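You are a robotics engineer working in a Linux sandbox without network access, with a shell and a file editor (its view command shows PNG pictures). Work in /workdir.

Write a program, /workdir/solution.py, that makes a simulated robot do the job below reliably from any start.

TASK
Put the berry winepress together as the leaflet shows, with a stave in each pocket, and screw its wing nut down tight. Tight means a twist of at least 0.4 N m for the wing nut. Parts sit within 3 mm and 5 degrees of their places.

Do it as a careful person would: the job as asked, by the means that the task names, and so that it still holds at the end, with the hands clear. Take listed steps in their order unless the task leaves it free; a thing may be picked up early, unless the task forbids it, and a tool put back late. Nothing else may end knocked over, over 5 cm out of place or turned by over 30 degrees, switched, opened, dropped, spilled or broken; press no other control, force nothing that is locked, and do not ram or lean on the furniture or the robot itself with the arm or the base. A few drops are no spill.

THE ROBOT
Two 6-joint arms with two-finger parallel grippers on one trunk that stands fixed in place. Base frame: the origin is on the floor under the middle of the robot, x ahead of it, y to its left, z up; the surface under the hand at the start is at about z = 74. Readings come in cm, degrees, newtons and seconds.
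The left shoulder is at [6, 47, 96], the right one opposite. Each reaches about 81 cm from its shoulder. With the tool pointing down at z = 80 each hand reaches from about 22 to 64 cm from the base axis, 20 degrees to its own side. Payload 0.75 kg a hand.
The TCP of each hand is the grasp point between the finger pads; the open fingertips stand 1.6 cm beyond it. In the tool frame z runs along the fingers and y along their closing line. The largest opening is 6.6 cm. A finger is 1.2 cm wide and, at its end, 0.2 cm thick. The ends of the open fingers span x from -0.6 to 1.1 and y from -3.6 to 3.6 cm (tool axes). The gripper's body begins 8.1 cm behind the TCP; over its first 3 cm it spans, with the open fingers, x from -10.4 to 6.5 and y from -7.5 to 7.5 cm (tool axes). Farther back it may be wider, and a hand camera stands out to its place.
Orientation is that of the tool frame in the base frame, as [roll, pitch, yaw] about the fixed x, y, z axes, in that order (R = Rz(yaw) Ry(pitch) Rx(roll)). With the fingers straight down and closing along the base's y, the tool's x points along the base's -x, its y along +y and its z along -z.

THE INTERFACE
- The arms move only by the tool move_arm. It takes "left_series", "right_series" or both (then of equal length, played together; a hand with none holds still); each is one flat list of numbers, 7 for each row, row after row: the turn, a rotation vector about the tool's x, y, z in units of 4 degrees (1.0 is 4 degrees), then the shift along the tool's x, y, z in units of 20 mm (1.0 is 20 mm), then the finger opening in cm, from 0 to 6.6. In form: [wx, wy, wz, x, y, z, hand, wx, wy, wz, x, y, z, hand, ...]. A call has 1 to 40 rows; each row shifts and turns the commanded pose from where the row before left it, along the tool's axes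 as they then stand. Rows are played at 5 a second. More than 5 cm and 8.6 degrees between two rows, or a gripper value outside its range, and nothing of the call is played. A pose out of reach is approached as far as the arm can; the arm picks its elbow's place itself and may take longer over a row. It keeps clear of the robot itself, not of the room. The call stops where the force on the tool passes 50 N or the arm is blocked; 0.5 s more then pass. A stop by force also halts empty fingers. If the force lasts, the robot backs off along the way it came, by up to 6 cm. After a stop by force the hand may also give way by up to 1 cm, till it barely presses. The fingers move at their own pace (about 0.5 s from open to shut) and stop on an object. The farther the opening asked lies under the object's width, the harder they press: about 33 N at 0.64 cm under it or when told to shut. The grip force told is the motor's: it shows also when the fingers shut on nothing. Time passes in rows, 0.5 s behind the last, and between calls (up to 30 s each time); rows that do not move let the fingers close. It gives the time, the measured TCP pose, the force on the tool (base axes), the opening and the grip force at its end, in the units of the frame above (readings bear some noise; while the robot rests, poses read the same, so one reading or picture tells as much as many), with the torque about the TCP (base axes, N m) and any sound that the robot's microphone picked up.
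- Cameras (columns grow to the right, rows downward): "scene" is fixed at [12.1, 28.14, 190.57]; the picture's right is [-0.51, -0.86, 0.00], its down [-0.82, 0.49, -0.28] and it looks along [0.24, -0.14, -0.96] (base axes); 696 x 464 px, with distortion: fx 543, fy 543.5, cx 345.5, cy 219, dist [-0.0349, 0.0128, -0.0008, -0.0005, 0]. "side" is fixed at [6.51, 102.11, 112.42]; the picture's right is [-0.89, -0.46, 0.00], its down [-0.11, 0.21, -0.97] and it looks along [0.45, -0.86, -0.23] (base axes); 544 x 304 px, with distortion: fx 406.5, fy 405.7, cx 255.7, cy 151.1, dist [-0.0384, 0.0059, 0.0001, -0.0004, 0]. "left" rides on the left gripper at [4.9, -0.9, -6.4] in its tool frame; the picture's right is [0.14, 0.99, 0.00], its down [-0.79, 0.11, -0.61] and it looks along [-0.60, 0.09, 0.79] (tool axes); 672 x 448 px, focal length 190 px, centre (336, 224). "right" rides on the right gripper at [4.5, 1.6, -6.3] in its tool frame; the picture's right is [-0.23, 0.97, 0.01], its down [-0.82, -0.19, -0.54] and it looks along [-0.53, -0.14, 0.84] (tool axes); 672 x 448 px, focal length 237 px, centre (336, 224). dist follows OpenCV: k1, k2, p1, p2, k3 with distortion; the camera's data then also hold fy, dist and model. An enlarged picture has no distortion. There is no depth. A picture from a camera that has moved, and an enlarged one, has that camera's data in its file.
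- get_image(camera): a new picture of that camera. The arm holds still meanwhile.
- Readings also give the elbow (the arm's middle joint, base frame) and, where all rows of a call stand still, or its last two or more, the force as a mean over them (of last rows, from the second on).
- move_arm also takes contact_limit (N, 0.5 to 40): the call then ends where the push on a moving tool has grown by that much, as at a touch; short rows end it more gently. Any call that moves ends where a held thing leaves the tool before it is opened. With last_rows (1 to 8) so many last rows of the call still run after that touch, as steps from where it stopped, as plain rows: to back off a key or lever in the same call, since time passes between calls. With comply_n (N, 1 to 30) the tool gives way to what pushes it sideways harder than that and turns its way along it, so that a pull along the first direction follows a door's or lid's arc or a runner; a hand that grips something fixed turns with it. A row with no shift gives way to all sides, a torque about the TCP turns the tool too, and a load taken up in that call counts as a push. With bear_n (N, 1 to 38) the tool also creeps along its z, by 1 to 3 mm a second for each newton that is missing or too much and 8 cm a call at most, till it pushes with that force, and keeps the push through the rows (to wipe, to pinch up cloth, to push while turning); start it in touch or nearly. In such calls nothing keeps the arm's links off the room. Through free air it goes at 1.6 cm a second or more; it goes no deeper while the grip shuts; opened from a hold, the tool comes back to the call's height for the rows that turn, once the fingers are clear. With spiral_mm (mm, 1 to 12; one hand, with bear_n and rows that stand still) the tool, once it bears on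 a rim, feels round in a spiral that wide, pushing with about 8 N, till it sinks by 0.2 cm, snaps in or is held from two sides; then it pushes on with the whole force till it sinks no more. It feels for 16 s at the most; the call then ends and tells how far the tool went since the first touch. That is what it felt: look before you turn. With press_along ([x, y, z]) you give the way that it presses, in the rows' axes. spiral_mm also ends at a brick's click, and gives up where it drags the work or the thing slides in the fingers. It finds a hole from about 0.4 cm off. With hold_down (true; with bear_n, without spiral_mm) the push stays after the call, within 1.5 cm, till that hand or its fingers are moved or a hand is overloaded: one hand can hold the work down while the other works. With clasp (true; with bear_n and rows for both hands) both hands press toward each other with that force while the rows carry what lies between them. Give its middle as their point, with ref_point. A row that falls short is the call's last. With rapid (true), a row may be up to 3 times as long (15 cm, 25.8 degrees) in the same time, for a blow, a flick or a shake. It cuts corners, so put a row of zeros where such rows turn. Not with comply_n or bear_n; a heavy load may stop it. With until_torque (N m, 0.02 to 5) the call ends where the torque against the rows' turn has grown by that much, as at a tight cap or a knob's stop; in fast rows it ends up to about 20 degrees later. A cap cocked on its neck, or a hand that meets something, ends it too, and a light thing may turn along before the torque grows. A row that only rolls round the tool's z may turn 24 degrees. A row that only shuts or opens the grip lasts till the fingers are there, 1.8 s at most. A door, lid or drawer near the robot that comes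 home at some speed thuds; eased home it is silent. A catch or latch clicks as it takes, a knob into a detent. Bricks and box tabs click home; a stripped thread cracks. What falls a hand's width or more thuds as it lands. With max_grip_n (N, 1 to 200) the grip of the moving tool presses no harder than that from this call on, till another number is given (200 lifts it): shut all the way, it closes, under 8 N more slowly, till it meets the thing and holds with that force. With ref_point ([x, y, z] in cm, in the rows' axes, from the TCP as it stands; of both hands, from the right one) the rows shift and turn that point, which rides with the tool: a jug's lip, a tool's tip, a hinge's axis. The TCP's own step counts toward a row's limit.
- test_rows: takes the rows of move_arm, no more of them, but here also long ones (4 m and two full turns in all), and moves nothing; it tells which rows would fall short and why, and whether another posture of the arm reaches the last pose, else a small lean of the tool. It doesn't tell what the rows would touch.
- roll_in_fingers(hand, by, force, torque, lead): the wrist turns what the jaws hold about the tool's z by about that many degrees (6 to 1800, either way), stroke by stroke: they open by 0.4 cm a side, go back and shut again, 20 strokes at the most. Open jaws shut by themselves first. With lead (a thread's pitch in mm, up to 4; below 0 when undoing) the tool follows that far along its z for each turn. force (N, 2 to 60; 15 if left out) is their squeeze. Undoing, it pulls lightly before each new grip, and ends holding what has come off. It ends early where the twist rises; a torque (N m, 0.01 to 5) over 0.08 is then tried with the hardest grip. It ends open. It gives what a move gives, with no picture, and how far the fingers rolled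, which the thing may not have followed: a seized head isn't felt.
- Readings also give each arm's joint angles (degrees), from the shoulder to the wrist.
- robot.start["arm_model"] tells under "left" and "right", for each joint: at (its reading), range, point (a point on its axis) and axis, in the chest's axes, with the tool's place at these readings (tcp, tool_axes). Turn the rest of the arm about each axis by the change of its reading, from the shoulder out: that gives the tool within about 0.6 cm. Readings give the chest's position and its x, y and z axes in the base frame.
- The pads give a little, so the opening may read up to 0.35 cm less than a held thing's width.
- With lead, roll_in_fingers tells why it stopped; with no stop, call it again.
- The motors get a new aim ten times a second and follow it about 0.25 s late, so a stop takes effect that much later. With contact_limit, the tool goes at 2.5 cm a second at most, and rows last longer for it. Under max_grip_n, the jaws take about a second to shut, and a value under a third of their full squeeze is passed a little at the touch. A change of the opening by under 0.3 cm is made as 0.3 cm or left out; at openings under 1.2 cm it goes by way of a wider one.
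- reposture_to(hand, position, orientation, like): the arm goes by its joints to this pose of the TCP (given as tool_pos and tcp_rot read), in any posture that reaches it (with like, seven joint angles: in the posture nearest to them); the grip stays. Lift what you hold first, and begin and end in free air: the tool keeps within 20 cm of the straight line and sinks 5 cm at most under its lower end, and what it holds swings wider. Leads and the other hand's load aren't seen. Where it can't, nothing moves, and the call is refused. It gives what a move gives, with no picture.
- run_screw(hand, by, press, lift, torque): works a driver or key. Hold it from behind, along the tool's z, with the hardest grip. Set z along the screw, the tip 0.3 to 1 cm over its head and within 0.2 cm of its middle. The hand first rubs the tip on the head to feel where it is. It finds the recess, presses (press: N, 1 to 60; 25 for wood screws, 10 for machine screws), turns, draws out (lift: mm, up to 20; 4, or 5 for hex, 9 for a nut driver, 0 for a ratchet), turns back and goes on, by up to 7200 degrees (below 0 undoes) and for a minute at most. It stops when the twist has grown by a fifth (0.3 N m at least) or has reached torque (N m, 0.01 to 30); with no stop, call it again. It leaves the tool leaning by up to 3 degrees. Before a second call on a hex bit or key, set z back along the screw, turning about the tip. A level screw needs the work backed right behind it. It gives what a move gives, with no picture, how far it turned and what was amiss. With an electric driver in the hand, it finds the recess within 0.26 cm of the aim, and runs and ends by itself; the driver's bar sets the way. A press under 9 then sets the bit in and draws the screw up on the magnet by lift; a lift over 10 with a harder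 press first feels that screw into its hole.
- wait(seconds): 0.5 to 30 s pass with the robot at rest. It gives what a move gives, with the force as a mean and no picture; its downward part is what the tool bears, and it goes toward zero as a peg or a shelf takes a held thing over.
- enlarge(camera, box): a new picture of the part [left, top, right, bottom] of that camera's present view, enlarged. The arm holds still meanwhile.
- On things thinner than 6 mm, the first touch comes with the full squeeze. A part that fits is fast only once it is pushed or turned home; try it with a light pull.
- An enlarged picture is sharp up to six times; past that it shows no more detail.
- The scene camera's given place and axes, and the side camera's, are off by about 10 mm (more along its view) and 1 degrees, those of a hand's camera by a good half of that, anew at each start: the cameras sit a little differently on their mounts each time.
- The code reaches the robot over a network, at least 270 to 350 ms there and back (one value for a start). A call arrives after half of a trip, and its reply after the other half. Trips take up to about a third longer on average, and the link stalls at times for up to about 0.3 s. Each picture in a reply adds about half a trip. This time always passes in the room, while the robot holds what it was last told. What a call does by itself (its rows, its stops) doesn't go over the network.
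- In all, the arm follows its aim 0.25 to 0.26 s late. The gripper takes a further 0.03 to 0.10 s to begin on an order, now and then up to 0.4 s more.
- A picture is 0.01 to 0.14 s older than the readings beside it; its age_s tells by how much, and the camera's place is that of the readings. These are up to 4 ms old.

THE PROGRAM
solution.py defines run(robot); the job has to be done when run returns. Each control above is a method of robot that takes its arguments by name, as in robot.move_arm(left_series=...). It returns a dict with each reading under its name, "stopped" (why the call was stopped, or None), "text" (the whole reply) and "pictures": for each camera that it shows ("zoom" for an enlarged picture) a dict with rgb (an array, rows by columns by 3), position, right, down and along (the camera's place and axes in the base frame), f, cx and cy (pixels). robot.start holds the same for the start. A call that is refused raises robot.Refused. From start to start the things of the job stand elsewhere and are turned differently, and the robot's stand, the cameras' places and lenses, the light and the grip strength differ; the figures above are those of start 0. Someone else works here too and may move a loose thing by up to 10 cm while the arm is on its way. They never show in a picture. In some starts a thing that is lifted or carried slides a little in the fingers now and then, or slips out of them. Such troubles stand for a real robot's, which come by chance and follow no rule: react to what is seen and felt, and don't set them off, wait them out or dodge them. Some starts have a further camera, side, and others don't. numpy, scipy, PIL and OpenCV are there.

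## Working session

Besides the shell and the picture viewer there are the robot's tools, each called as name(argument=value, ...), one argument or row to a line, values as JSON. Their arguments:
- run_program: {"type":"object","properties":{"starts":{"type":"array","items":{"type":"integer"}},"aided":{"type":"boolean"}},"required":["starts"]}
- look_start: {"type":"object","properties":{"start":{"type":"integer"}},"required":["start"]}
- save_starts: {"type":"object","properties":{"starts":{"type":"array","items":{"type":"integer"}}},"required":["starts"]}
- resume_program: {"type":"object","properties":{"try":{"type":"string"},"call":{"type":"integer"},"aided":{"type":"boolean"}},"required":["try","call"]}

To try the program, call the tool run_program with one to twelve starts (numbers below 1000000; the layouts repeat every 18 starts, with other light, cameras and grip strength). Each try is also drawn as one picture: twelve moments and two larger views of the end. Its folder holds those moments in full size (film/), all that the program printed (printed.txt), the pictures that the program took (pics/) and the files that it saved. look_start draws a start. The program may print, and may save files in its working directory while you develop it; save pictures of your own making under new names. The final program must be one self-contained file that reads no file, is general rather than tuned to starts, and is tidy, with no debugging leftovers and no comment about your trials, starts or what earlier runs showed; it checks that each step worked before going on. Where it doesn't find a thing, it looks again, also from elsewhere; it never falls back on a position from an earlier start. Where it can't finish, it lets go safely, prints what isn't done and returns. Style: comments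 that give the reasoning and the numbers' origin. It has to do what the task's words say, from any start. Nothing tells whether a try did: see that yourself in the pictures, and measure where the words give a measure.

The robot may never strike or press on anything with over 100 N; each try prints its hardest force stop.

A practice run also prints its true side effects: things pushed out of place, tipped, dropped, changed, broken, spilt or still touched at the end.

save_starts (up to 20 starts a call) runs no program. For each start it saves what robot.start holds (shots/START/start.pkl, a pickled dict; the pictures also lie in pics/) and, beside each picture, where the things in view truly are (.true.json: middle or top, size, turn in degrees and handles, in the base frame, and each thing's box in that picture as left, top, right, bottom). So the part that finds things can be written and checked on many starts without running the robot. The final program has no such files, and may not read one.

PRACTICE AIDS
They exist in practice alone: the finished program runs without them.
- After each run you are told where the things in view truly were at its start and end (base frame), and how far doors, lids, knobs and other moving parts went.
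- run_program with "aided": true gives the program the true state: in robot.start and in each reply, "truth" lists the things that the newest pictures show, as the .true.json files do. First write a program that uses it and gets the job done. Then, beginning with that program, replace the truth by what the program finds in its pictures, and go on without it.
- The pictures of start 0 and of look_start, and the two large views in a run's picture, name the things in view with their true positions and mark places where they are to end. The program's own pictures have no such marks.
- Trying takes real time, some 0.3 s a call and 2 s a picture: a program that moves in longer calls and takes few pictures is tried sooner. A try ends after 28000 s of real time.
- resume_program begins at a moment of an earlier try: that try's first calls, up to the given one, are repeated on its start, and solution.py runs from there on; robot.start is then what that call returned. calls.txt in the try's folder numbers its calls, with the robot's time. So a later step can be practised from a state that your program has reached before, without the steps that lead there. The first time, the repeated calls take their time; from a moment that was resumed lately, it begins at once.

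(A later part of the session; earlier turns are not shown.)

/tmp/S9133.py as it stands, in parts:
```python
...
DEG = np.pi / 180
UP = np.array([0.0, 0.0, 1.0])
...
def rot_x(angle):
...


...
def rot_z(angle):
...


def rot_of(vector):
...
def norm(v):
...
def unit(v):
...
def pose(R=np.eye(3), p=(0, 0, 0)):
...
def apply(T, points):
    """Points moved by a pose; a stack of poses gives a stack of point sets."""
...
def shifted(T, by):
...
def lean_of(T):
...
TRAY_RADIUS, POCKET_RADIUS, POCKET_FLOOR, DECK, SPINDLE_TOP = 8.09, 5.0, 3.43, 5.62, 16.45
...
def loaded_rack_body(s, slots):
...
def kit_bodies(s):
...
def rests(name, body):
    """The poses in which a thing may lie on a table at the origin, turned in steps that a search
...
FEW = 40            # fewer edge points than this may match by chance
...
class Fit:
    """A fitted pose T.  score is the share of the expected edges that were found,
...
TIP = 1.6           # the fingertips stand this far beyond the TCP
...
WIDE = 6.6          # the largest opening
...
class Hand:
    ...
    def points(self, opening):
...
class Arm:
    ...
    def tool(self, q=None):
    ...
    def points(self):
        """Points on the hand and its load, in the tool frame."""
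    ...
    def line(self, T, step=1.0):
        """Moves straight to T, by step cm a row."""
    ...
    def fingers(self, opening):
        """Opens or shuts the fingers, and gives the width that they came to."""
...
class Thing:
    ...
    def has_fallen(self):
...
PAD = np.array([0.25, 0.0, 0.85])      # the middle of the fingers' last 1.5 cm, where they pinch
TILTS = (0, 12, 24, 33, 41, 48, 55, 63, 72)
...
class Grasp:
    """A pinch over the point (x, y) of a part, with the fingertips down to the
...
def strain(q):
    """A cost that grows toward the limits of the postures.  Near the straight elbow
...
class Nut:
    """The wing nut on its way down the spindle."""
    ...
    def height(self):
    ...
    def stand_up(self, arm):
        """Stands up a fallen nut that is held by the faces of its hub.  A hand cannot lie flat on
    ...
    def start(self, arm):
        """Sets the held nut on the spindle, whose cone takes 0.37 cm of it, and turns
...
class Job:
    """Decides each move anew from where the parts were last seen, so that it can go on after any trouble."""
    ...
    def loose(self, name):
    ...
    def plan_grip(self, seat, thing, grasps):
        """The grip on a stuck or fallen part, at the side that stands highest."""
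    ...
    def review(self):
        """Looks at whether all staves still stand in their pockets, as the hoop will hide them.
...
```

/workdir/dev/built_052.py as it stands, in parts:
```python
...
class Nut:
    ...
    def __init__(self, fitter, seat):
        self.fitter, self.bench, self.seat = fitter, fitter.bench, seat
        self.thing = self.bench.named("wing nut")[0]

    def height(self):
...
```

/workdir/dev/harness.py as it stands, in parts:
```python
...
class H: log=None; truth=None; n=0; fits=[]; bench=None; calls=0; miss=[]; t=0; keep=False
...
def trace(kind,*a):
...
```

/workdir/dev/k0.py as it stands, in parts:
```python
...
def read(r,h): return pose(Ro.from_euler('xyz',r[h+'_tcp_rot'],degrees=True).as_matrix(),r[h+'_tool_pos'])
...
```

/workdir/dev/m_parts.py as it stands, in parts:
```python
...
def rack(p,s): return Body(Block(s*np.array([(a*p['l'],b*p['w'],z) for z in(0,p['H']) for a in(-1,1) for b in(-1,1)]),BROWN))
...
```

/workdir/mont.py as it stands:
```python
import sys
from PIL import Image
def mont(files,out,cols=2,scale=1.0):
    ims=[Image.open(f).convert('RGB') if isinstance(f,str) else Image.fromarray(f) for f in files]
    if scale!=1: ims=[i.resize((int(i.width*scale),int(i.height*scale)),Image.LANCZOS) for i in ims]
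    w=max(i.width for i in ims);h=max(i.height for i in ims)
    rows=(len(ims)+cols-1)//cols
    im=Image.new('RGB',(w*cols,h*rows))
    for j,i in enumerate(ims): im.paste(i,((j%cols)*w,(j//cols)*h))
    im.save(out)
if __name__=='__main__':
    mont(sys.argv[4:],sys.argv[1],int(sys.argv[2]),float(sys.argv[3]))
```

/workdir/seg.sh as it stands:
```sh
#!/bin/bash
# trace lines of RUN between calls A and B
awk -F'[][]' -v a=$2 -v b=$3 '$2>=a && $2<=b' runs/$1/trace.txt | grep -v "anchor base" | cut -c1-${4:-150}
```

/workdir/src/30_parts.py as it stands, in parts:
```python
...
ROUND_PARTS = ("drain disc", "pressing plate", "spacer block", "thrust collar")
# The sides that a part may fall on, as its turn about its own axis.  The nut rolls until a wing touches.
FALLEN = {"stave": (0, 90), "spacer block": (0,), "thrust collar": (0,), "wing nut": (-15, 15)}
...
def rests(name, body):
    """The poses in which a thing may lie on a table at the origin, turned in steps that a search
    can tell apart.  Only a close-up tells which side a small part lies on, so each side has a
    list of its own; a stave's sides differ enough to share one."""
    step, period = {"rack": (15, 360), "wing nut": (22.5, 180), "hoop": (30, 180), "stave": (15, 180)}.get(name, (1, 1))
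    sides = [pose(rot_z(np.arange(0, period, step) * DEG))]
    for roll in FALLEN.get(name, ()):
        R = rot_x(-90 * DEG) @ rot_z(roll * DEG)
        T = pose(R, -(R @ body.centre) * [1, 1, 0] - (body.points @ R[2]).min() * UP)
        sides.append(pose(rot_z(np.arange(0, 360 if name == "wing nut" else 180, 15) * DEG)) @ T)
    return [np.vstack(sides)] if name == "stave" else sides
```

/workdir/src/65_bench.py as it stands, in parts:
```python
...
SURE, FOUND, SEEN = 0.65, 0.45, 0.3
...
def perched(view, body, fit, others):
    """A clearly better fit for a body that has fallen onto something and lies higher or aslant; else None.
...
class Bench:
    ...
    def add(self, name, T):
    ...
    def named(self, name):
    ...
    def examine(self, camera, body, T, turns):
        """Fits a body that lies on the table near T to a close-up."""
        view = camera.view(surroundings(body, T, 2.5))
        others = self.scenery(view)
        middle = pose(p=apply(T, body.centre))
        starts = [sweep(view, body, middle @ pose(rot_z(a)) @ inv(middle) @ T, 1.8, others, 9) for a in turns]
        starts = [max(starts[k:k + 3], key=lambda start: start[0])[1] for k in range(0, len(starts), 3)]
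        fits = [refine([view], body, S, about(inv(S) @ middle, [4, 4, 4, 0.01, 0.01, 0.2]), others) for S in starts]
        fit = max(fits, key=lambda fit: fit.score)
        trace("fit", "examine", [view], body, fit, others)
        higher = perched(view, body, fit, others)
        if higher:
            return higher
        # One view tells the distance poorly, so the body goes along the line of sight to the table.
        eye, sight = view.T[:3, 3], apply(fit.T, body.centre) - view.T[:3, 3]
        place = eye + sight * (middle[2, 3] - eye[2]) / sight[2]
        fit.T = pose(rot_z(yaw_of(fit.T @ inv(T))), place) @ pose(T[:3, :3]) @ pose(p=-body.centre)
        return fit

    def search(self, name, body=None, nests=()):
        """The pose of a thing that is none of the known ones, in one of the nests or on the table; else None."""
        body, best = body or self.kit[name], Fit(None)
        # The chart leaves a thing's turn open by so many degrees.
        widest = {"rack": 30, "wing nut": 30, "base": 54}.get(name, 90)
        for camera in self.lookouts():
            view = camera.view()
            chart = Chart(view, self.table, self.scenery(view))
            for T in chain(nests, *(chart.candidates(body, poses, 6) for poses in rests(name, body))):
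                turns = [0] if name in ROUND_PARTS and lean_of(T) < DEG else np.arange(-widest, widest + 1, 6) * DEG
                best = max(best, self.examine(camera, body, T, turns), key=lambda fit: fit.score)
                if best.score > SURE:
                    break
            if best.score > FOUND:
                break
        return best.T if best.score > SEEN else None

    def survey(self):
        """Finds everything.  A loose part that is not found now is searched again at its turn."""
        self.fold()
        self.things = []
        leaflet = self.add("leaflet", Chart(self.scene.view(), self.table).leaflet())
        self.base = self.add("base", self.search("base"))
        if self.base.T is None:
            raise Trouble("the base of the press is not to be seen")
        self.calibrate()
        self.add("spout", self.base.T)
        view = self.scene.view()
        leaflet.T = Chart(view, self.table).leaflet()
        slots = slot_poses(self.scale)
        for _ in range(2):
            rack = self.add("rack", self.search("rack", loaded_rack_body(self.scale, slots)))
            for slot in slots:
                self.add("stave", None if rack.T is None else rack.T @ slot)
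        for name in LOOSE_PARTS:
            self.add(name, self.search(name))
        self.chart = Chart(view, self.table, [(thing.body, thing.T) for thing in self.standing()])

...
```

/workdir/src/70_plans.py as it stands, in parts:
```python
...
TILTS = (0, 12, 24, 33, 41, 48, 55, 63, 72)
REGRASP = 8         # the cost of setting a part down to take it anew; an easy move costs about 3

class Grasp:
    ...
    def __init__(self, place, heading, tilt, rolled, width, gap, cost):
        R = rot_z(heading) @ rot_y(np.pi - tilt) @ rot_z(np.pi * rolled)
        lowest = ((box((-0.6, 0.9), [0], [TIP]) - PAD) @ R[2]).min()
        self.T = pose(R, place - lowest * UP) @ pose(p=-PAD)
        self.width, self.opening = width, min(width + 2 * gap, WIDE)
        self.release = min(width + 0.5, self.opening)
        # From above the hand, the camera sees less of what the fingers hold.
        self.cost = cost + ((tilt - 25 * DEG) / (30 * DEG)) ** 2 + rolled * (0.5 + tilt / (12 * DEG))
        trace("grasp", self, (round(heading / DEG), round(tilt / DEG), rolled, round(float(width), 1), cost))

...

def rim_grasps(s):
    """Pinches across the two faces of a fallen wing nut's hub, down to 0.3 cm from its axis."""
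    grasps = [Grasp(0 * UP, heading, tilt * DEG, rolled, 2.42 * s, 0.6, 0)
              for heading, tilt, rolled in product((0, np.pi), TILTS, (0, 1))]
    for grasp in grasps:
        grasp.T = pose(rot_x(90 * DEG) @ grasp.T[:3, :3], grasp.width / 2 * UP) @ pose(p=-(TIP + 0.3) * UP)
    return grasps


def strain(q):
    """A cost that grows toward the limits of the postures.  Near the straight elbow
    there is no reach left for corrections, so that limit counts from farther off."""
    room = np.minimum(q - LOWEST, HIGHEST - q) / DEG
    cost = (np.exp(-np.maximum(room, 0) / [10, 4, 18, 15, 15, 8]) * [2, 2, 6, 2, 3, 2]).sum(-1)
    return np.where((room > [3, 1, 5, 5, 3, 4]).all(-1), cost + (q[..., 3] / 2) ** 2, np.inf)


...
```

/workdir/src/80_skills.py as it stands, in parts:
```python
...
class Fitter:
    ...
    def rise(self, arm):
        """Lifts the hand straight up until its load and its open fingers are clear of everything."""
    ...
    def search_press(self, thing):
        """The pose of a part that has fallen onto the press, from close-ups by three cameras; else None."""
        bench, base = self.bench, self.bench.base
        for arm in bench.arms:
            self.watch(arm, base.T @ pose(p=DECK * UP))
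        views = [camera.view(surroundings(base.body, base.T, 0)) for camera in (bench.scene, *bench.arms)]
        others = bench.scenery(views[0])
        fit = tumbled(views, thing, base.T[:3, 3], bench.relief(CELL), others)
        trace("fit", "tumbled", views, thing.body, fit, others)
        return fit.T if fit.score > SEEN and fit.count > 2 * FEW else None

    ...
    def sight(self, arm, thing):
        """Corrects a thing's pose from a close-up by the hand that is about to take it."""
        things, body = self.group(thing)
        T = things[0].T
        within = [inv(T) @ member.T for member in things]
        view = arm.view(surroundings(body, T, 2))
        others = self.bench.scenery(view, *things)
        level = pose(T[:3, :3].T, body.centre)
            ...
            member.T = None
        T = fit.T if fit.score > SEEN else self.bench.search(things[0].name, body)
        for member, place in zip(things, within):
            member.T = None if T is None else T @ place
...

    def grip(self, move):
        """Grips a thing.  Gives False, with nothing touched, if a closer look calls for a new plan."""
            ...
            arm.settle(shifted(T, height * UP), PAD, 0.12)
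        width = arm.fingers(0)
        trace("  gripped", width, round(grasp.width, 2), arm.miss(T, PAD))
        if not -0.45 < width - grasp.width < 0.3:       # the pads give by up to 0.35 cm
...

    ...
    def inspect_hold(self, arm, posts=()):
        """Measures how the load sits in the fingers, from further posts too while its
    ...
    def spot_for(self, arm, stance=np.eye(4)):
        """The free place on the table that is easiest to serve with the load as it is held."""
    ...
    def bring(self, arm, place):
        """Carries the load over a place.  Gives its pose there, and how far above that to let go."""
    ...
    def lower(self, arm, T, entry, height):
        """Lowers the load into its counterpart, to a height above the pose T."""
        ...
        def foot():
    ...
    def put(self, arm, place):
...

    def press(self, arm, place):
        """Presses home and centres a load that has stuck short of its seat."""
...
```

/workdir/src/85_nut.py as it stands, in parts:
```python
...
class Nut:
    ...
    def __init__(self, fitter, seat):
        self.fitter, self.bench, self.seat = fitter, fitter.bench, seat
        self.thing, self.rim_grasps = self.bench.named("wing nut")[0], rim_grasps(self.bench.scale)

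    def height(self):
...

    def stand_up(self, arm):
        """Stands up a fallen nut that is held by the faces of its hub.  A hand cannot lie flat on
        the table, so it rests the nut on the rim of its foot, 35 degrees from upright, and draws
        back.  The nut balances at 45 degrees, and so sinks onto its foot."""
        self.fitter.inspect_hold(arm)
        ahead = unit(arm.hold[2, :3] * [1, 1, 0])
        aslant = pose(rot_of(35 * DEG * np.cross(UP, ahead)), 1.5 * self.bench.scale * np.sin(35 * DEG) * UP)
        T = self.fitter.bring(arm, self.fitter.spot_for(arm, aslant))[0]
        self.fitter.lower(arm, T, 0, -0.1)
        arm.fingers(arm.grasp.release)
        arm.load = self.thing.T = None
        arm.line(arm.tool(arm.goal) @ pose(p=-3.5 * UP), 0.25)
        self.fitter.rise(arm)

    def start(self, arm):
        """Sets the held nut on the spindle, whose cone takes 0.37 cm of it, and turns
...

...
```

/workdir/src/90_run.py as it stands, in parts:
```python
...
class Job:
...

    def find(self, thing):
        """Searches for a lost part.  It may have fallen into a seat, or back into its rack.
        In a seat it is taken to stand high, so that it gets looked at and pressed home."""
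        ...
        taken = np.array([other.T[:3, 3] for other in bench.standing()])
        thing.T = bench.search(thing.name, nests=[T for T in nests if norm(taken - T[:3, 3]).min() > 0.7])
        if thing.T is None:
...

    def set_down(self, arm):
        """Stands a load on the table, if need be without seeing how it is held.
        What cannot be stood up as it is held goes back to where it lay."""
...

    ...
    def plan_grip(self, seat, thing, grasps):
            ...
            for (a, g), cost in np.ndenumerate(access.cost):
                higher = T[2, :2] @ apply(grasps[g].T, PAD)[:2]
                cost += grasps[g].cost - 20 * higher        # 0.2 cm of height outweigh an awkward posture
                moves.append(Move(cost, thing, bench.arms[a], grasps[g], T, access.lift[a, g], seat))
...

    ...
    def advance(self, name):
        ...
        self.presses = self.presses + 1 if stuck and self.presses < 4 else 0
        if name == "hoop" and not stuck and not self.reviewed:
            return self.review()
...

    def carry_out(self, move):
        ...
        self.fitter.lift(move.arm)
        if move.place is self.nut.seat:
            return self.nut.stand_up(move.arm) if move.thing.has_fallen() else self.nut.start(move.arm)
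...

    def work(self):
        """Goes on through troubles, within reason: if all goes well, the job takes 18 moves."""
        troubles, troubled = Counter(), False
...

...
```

```bash
cd /workdir
n=$(grep -n "TROUBLE stopped" runs/066_start135/trace.txt | cut -d: -f1); tail -n +$((n-4)) runs/066_start135/trace.txt | grep -v "settle\|anchor\|!!\|state\| 0\.[0-2][0-9] [0-9]* \[" | cut -c1-112 | head -34;  tail -n +$n runs/066_start135/trace.txt | grep -c PLAN;  tail -n +$n runs/066_start135/trace.txt | grep TROUBLE | cut -c1-60 | tail -3
```

```text
[668]   moved by [ 0.13 -0.12 -0.06  0.    0.    0.  ]
[672]   gripped 2.73 2.79 [ 0.12 -0.03  0.15]
[675] TROUBLE stopped in row 8 (right hand): the held thing left the tool
[693]   fit 191 examine wing nut 0.39 185 [ 68.06 -37.34  75.09] yaw -40.1 lean 89.9 sd [0.83 3.34 0.12]
[698]   fit 200 examine wing nut 0.42 170 [ 68.01 -34.88  76.25] yaw 140.1 lean 90.1 sd [2.04 2.16 0.11]
[699]   fit 201 examine wing nut 0.30 148 [ 70.34 -38.68  75.63] yaw 11.8 lean 90.0 sd [1.73 1.78 0.37]
[704]   fit 210 examine wing nut 0.41 187 [ 67.85 -34.83  76.95] yaw 169.7 lean 90.1 sd [0.8  3.37 0.12]
[773]   fit 299 examine wing nut 0.40 177 [ 66.97 -34.42  76.87] yaw 169.8 lean 90.1 sd [0.87 1.25 0.05]
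[801] PRESS wing nut -16.3 right (180, 33, 1, 2.3, 0) [ 22.51 -24.59 -11.32]
[807]   fit 335 perched wing nut 0.31 159 [ 68.13 -34.98  77.25] yaw 155.5 lean 88.7 sd [0.16 0.68 0.04]
[807]   moved by [ 0.23  0.06  0.06 -0.01  0.02  0.  ]
[818]   fit 346 examine wing nut 0.40 186 [ 68.01 -37.32  75.18] yaw -39.9 lean 89.9 sd [0.82 3.31 0.11]
[823]   fit 355 examine wing nut 0.42 170 [ 67.84 -34.82  76.63] yaw 140.0 lean 90.1 sd [2.03 2.17 0.11]
[828]   fit 363 examine wing nut 0.42 187 [ 67.9  -34.86  76.89] yaw 169.6 lean 90.1 sd [0.79 3.33 0.12]
[883]   fit 428 examine wing nut 0.36 176 [ 65.77 -36.35  77.37] yaw -40.1 lean 89.9 sd [0.91 1.19 0.05]
[889]   fit 437 examine wing nut 0.40 177 [ 66.87 -34.37  77.01] yaw 169.7 lean 90.1 sd [1.   1.44 0.05]
[914] TROUBLE the wing nut was no longer in its place
[916] PRESS wing nut -15.0 right (180, 33, 0, 2.3, 0) [ 22.1  -24.42 -11.47]
[922]   fit 468 perched wing nut 0.36 138 [ 67.23 -35.18  77.27] yaw 120.8 lean 89.1 sd [0.39 0.22 0.04]
[922]   moved by [-0.23 -0.06 -0.15 -0.    0.    0.  ]
[933]   fit 479 examine wing nut 0.39 186 [ 68.03 -37.33  75.17] yaw -39.9 lean 89.9 sd [0.84 3.41 0.12]
[938]   fit 488 examine wing nut 0.42 170 [ 67.91 -34.84  76.45] yaw 140.1 lean 90.1 sd [2.05 2.18 0.11]
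[944]   fit 498 examine wing nut 0.41 186 [ 67.9  -34.86  76.88] yaw 169.5 lean 90.1 sd [0.81 3.41 0.13]
[980]   fit 542 perched wing nut 0.36 114 [48.65 -1.67 79.52] yaw 126.8 lean 104.1 sd [0.78 0.3  0.39]
[998]   fit 560 examine wing nut 0.37 177 [ 65.76 -36.35  77.37] yaw -40.1 lean 89.9 sd [0.83 1.07 0.05]
[1004]   fit 569 examine wing nut 0.40 177 [ 67.   -34.44  76.86] yaw 169.8 lean 90.1 sd [0.9  1.28 0.05]
[1029] TROUBLE the wing nut was no longer in its place
[1031] PRESS wing nut -14.8 right (180, 33, 1, 2.3, 0) [ 22.51 -24.59 -11.32]
[1037]   fit 599 perched wing nut 0.31 159 [ 68.07 -34.93  77.29] yaw 155.4 lean 88.8 sd [0.21 0.83 0.04]
[1037]   moved by [ 0.17  0.05  0.04 -0.    0.02 -0.  ]
[1048]   fit 610 examine wing nut 0.39 185 [ 67.96 -37.3   75.18] yaw -40.3 lean 89.9 sd [0.86 3.53 0.13]
[1053]   fit 619 examine wing nut 0.42 170 [ 67.93 -34.85  76.4 ] yaw 140.1 lean 90.1 sd [2.02 2.13 0.11]
[1056]   fit 624 perched wing nut 0.31 83 [ 76.91 -14.28  78.05] yaw -5.6 lean 93.5 sd [0.58 0.87 0.09]
[1058]   fit 627 examine wing nut 0.42 187 [ 67.78 -34.81  77.09] yaw 169.8 lean 90.1 sd [0.75 3.09 0.11]
0
[1373] TROUBLE the wing nut was no longer in its place
[1488] TROUBLE the wing nut was no longer in its place
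[1603] TROUBLE the wing nut was no longer in its place
```

```bash
cd /workdir && F=runs/066_start135/fits; python mont.py /tmp/m1.png 3 0.6 $F/200.jpg $F/299.jpg $F/335.jpg; grep END runs/066_start135/trace.txt | cut -c1-160; ls runs/066_start135/states | tr '\n' ' '
```

```text
[1607] END t 3322.4 ['wing nut'] 16 [-0.22  0.02 -0.2 ] ['wing nut 38.31 47']
1031.pkl 1146.pkl 1261.pkl 132.pkl 1375.pkl 1490.pkl 158.pkl 187.pkl 222.pkl 247.pkl 272.pkl 298.pkl 321.pkl 356.pkl 396.pkl 424.pkl 448.pkl 475.pkl 495.pkl 514.pkl 553.pkl 573.pkl 609.pkl 630.pkl 666.pkl 678.pkl 916.pkl 97.pkl 
```

View /tmp/m1.png

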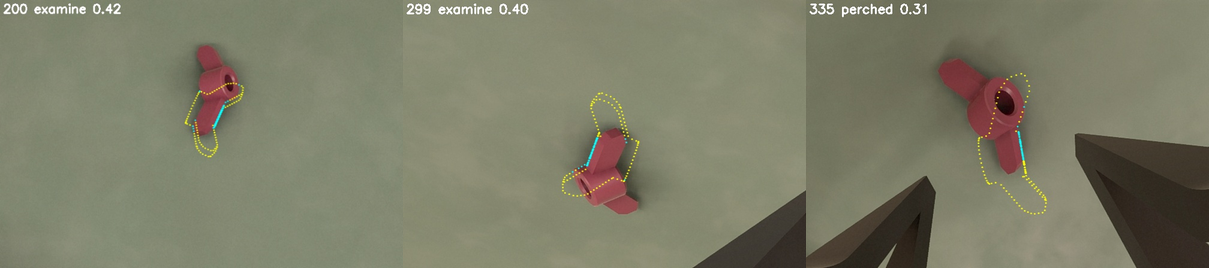

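```bash
cd /workdir
sed -n 95,118p src/30_parts.py; grep -n "has_fallen\|FALLEN" src/*.py | cut -c1-150; sed -n 130,175p src/70_plans.py; python - <<'E'
import re,glob,numpy as np,collections
d=collections.defaultdict(list)
for f in glob.glob('/workdir/runs/06[16]*/trace.txt')+glob.glob('/workdir/runs/05[68]*/trace.txt'):
    t=open(f).read().split('state saved')[0]; z=float(re.search(r'calibrated \[ *\S+ +\S+ +([\d.]+)',t)[1])
    for m in re.finditer(r'examine ([a-z ]+) (\S+) \d+ \[ *\S+ +\S+ +([\d.]+) *\].*sd \[\S+ +\S+ +([\d.]+)',t):
        if float(m[2])>.55: d[m[1]].append((float(m[2]),float(m[3])-z,float(m[4])))
for k,v in d.items(): v=np.array(v); print(k,len(v),'score',v[:,0].min(),'dz',v[:,1].min().round(2),v[:,1].max().round(2),'sd',v[:,2].mean().round(2))
E
./seg.sh 066_start132 451 505 115 | grep "hoop 0\.[3-9]" | head -8
```

```text
    lugs = [Block(s * box((-1.35, 1.35), (5.55 * e, 6.05 * e), (1.6, 3.6)), BLACK) for e in (-1, 1)]
    return Body(Turned([(s * r, s * z, c) for r, z, c in ring]), *lugs)


def nut_body(s):
    """The wing nut, with its wings on the x axis."""
    wing = ((1.3, 0.53), (1.3, 2.22), (3.4, 3.42), (4.2, 3.21), (4.2, 2.41), (3.77, 1.82))
    wings = [Block([(s * e * x, s * y, s * z) for x, z in wing for y in (-0.4, 0.4)], RED) for e in (-1, 1)]
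    return Body(bored(s, RED, (0.75, 2.42), (1.29, 2.42), (1.5, 2.21), (1.5, 0), (0.75, 0)), *wings)


def kit_bodies(s):
    return {
        "base": base_body(s), "rack": rack_body(s), "stave": stave_body(s), "hoop": hoop_body(s),
        "wing nut": nut_body(s), "leaflet": leaflet_body(s),
        "spout": Body(Block(s * box((-11, -TRAY_RADIUS), (-0.4, 0.4), (2.6, 4.3)), GREY)),      # from the base's origin
        "drain disc": Body(bored(s, GREY, (0.76, 1.8), (1.3, 1.8), (1.3, 0.27), (4.19, 0.27), (4.19, 0), (0.76, 0))),
        "pressing plate": Body(bored(s, PALE, (0.76, 3.6), (1.8, 3.6), (1.8, 1.4), (4.2, 1.4), (4.3, 1.3),
                                     (4.3, 0.15), (4.15, 0), (0.76, 0))),
        "spacer block": Body(bored(s, BROWN, (0.76, 2.4), (0.96, 2.6), (2.45, 2.6), (2.6, 2.45), (2.6, 0.15),
                                   (2.45, 0), (0.96, 0), (0.76, 0.2))),
        "thrust collar": Body(bored(s, BRASS, (0.76, 1.03), (0.93, 1.2), (1.5, 1.2), (1.6, 1.1), (1.6, 0.1),
                                    (1.5, 0), (0.93, 0), (0.76, 0.17))),
    }
src/30_parts.py:18:FALLEN = {"stave": (0, 90), "spacer block": (0,), "thrust collar": (0,), "wing nut": (-15, 15)}
src/30_parts.py:127:    for roll in FALLEN.get(name, ()):
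src/60_world.py:20:    def has_fallen(self):
src/60_world.py:21:        return self.name in FALLEN and lean_of(self.T) > 45 * DEG
src/70_plans.py:103:    if thing.has_fallen() and thing.name != "wing nut":     # either end may become its foot
src/85_nut.py:67:        tip, options = np.array([3.4 * s, 0, (-1 if self.thing.has_fallen() else -0.2) * s]), []
src/90_run.py:88:        if name == "wing nut" and things[0].has_fallen():
src/90_run.py:169:            return self.nut.stand_up(move.arm) if move.thing.has_fallen() else self.nut.start(move.arm)
                lifts[a, g, k] = np.maximum(np.maximum(wide, sunk[k]) + BERTH, 4)
                falls[a, g, k] = np.clip(roomy, 0, place.fall)
                costs[a, g, k] += np.where(tight > place.fall, np.inf, 1.5 * (roomy > place.fall) + falls[a, g, k])
            costs[a] += strain(arm.posture(shifted(tools, lifts[a, ..., None] * UP))) / 2
        best = (*np.indices(costs.shape[:2]), costs.argmin(-1))
        return Access(costs[best], place.poses[best[2]], lifts[best], falls[best])

    def first_move(self, thing, source, goal, stops):
        """The first move on the cheapest route from the access at a thing's place to a goal,
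        with up to two stops at which the thing is taken anew."""
        handling = np.array([grasp.cost for grasp in self.grasps])
        places = [goal, *stops]
        serving = np.array([self.access(place, place is not goal).cost for place in places])
        onward = np.r_[0, np.full(len(stops), np.inf)][:, None, None]       # the cost of the rest of the way
        for _ in range(2):
            onward[1:] = REGRASP + (serving[1:] + handling + (serving + onward).min(0)).min((1, 2), keepdims=True)
        costs = source.cost + handling + serving + onward
        p, a, g = np.unravel_index(costs.argmin(), costs.shape)
        return Move(costs.min(), thing, self.arms[a], self.grasps[g], source.pose[a, g], source.lift[a, g], places[p])


Access = namedtuple("Access", "cost pose lift fall")
Move = namedtuple("Move", "cost thing arm grasp pose lift place")
base 48 score 0.6 dz -11.35 8.06 sd 0.21
hoop 48 score 0.72 dz -0.54 0.15 sd 0.23
pressing plate 48 score 0.74 dz -0.27 0.74 sd 0.31
drain disc 48 score 0.71 dz -0.99 0.01 sd 0.33
spacer block 48 score 0.72 dz -0.57 0.46 sd 0.5
wing nut 48 score 0.71 dz -1.17 -0.02 sd 0.82
thrust collar 48 score 0.73 dz -0.88 0.42 sd 1.1
[457]   fit 118 examine hoop 0.31 362 [43.94 15.66 82.23] yaw -3.7 lean 0.0 sd [0.06 0.08 0.43]
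[457]   fit 119 perched hoop 0.30 430 [44.04 15.73 83.45] yaw -7.0 lean 23.4 sd [0.18 0.06 0.38]
[458]   fit 120 examine hoop 0.75 428 [45.68 35.04 74.08] yaw 43.5 lean 0.1 sd [0.04 0.04 0.21]
[498]   fit 138 take hoop 0.31 425 [45.47 35.1  73.19] yaw -136.9 lean 0.0 sd [0.05 0.05 0.06]
[498]   fit 139 perched hoop 0.44 416 [45.41 35.12 73.34] yaw -139.7 lean 2.5 sd [0.04 0.05 0.06]
```

```bash
cd /workdir && cp -r src dev/src_066 && python - <<'E'
def sub(f,*pairs):
    p='src/'+f+'.py'; s=open(p).read()
    for old,new in zip(pairs[::2],pairs[1::2]):
        assert s.count(old)==1,(f,old,s.count(old)); s=s.replace(old,new)
    open(p,'w').write(s)
def between(f,a,b):
    s=open('src/'+f+'.py').read(); i=s.index(a); return s[i:s.index(b,i)]

sub('30_parts',between('30_parts','# The sides that a part may fall on','\n\ndef box'),
'''REVERSIBLE = ("stave", "spacer block", "thrust collar")     # either end may be the foot
# How a fallen part can lie, as its lean and its turn about its own axis: the faces of its convex hull that it
# is stable on.  The nut lies on its hub and one wing or both, the plate on its hub, or on hub and rim.
FALLEN = {"stave": [(90, 0), (90, 90)], "spacer block": [(90, 0)], "thrust collar": [(90, 0)],
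          "wing nut": [(90, -15), (90, 15), (132, 0)], "pressing plate": [(180, 0), (137, 0)],
          "drain disc": [(180, 0)], "hoop": [(180, 0)]}
''',
'''    for roll in FALLEN.get(name, ()):
        R = rot_x(-90 * DEG) @ rot_z(roll * DEG)''','''    for lean, roll in FALLEN.get(name, ()):
        R = rot_x(-lean * DEG) @ rot_z(roll * DEG)''',
'360 if name == "wing nut" else 180, 15','180 if name in REVERSIBLE else 360, 15')

sub('60_world','''        return self.name in FALLEN and lean_of(self.T) > 45 * DEG
''','''        return lean_of(self.T) > 45 * DEG

    def is_overturned(self):
        return self.has_fallen() and self.name not in REVERSIBLE
''')

sub('65_bench','''        higher = perched(view, body, fit, others)
''','''        # From its wrong side a flat part has the same outline, but at the wrong height.
        if body.radius < TRAY_RADIUS and abs(apply(fit.T, body.centre)[2] - middle[2, 3]) > 2.5 * norm(fit.spread):
            fit.score -= 0.25
        higher = perched(view, body, fit, others)
''',
'''"""The pose of a thing that is none of the known ones, in one of the nests or on the table; else None."""''',
'''"""The fit for a thing that is none of the known ones, in one of the nests or on the table.
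        Its pose is None if nothing fits."""''',
"        return best.T if best.score > SEEN else None\n","        return best if best.score > SEEN else Fit(None)\n",
'self.search("base"))','self.search("base").T)',
'loaded_rack_body(self.scale, slots)))','loaded_rack_body(self.scale, slots)).T)',
'self.add(name, self.search(name))','self.add(name, self.search(name).T)')

sub('70_plans',between('70_plans','def rim_grasps(s):','def strain(q):'),
'''def rim_grasps(thing, s):
    """Pinches across the two faces of an overturned part, with the fingers pointing at its axis."""
    # The faces' distance, their radius, how far the fingertips go in from the rim, and the room beside each finger.
    width, radius, depth, gap = {"wing nut": (2.42, 1.5, 1.2, 0.6), "pressing plate": (1.4, 4.3, 1.7, WIDE),
                                 "drain disc": (0.27, 4.19, 1.7, WIDE), "hoop": (1.6, 6.15, 1.7, WIDE)}[thing.name]
    grasps = [Grasp(0 * UP, heading, tilt * DEG, rolled, width * s, gap, 0)
              for heading, tilt, rolled in product((0, np.pi), TILTS, (0, 1))]
    for grasp in grasps:
        R = rot_x(90 * DEG) @ grasp.T[:3, :3]
        grasp.T = pose(R, grasp.width / 2 * UP - (radius * s - depth + TIP) * R[:, 2])
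        if lean_of(thing.T) > 165 * DEG:
            # A hand cannot lie flat on the table.  It leans, and comes down with its
            # lower fingertip 0.4 cm from the rim and from the table, to tip the part up.
            grasp.tipped, ahead = copy(grasp), R[:, 2]
            slant = rot_of(ASLANT * np.cross(ahead, UP))
            tip = (thing.body.points[:, 2].max() - 0.4) * UP - (radius * s + 0.4) * ahead
            grasp.T = pose(slant @ R, tip - slant @ (WIDE / 2 * UP + TIP * ahead))
    return grasps


''',
'''REGRASP = 8 ''','''ASLANT = 35 * DEG   # the least slope at which the hand's body clears the table, with one finger over the other
REGRASP = 8 ''',
'''        self.release = min(width + 0.5, self.opening)
''','''        self.release = min(width + 0.5, self.opening)
        self.tipped = None      # the grasp that this one leads to, if the part must first be tipped up
''',
'''    if thing.has_fallen() and thing.name != "wing nut":     # either end may become its foot
''','''    if thing.has_fallen() and thing.name in REVERSIBLE:
''')

sub('85_nut',between('85_nut','    def stand_up(self, arm):','    def start(self, arm):'),'',
'''        self.thing, self.rim_grasps = self.bench.named("wing nut")[0], rim_grasps(self.bench.scale)
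''','''        self.thing = self.bench.named("wing nut")[0]
''')

sub('80_skills','''        width = arm.fingers(0)
''','''        if grasp.tipped:
            grasp = grasp.tipped
            self.tip_up(arm, thing, grasp)
        width = arm.fingers(0)
''',
'''    def grip(self, move):''','''    def tip_up(self, arm, thing, grasp):
        """Brings the lower finger under the rim of a part that lies on its head, and
        lifts until the part lies along the fingers.  It pivots on the far edge of its hub."""
        ahead = unit(arm.tool()[:3, 2] * [1, 1, 0])
        pivot = np.r_[(thing.T[:3, 3] + 1.8 * ahead)[:2], self.bench.table]
        T = pose(rot_of(ASLANT * np.cross(UP, ahead)), pivot) @ shifted(thing.T, -pivot)
        thing.T = shifted(T, (pivot[2] - apply(T, thing.body.points)[:, 2].min()) * UP)
        arm.fingers(grasp.width + 2)
        arm.line(thing.T @ grasp.T, 0.3)

    def grip(self, move):''',
'''    def press(self, arm, place):''','''    def stand_up(self, arm):
        """Stands up an overturned load: rests it aslant on the rim of its foot, and draws back.
        Even the nut balances only at 45 degrees, so the load sinks onto its foot."""
        thing = arm.load
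        self.inspect_hold(arm)
        R = rot_of(ASLANT * np.cross(UP, unit(arm.hold[2, :3] * [1, 1, 0])))
        T = self.bring(arm, self.spot_for(arm, pose(R, -(thing.body.points @ R[2]).min() * UP)))[0]
        self.lower(arm, T, 0, -0.1)
        arm.fingers(arm.grasp.release)
        arm.load = thing.T = None
        arm.line(arm.tool(arm.goal) @ pose(p=-3.5 * UP), 0.25)
        self.rise(arm)

    def press(self, arm, place):''',
'''"""The pose of a part that has fallen onto the press, from close-ups by three cameras; else None."""''',
'''"""Searches for a part that has fallen onto the press, in close-ups by three cameras."""''',
"return fit.T if fit.score > SEEN and fit.count > 2 * FEW else None","return fit if fit.score > SEEN and fit.count > 2 * FEW else Fit(None)")

sub('90_run',between('90_run','        thing.T = bench.search(thing.name, nests=','\n    def set_down'),
'''        fit = bench.search(thing.name, nests=[T for T in nests if norm(taken - T[:3, 3]).min() > 0.7])
        if fit.score < FOUND:
            fit = max(fit, self.fitter.search_press(thing), key=lambda fit: fit.score)
        thing.T = fit.T
''',
'It may have fallen into a seat, or back into its rack.','It may have fallen into a seat, back into its rack, or onto the press.',
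'''        if name == "wing nut" and things[0].has_fallen():
            return self.plan_grip(seats[0], things[0], self.nut.rim_grasps)''','''        if things[0].is_overturned():
            return self.plan_grip(seats[0], things[0], rim_grasps(things[0], bench.scale))''',
'''                higher = T[2, :2] @ apply(grasps[g].T, PAD)[:2]
''','''                higher = T[2, :2] @ apply(grasps[g].T, PAD)[:2]
''',
'''        if name == "hoop" and not stuck and not self.reviewed:''','''        if name == "hoop" and not self.reviewed and not any(map(self.on_press, self.loose(name))):''',
'''    def find(self, thing):''','''    def on_press(self, thing):
        return thing.T is not None and norm((thing.T - self.bench.base.T)[:2, 3]) < TRAY_RADIUS

    def find(self, thing):''',
between('90_run','        if move.place is self.nut.seat:','\n    def work'),
'''        if move.thing.is_overturned():
            self.fitter.stand_up(move.arm)
        elif move.place is self.nut.seat:
            self.nut.start(move.arm)
        else:
            self.fitter.put(move.arm, move.place)
''')
sub('80_skills',"self.bench.search(things[0].name, body)\n","self.bench.search(things[0].name, body).T\n")
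E
cat > dev/t_right.py <<'E'
from harness import *
import harness; harness.say=lambda *a: None
job,b,pics,_=pickle.load(open('/workdir/runs/066_start135/states/678.pkl','rb')); b.kit=kit_bodies(b.scale); H.bench=b
J=Job(b); rng=np.random.default_rng(1)
for name,side in (('wing nut',1),('wing nut',3),('pressing plate',1),('pressing plate',2),('drain disc',1),('hoop',1)):
    th=b.named(name)[0]; T0=th.T; out=[]
    for p in ([69,-36],[45,-32],[60,20],[62,-8]):
        row=''
        for yaw in range(0,360,45):
            th.T=pose(rot_z(yaw*DEG),np.r_[p,b.table])@rests(name,th.body)[side][0]
            m=J.plan_grip(J.seats[name][0],th,rim_grasps(th,b.scale)); row+=m.arm.name[0] if np.isfinite(m.cost) else '.'
        out.append(row)
    th.T=T0; print(name,side,*out)
E
cd dev && time python t_right.py 2>&1 | tail
```

```text
wing nut 1 rr.rrr.r rrrrrrrr llllllll ........
wing nut 3 ........ ........ ........ ........
pressing plate 1 rrrrrrrr rrrrrrrr llllllll rrrrrrrr
pressing plate 2 rrrrr... rrrrrrrr lllll..l ...rrr..
drain disc 1 rrrrrrrr rrrrrrrr llllllll rrrrrrrr
hoop 1 rrrrrrrr rrrrrrrr llllllll rrrrrrrr
real	0m27.716s
user	0m26.795s
sys	0m0.974s
```

```bash
cd /workdir && ls && wc -l src/* && cmp solution.py dev/final_062.py && echo same
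```

```text
__pycache__
build.py
dev
dr.sh
mont.py
pics
res.sh
runs
seg.sh
shots
show.py
sm.sh
solution.py
src
start0
tr.sh
   120 src/10_geometry.py
   140 src/20_solids.py
   135 src/30_parts.py
   172 src/40_vision.py
    89 src/45_search.py
    68 src/50_kinematics.py
   215 src/55_arm.py
    58 src/60_world.py
   283 src/65_bench.py
   165 src/70_plans.py
   278 src/80_skills.py
   138 src/85_nut.py
   227 src/90_run.py
  2088 total
same
```

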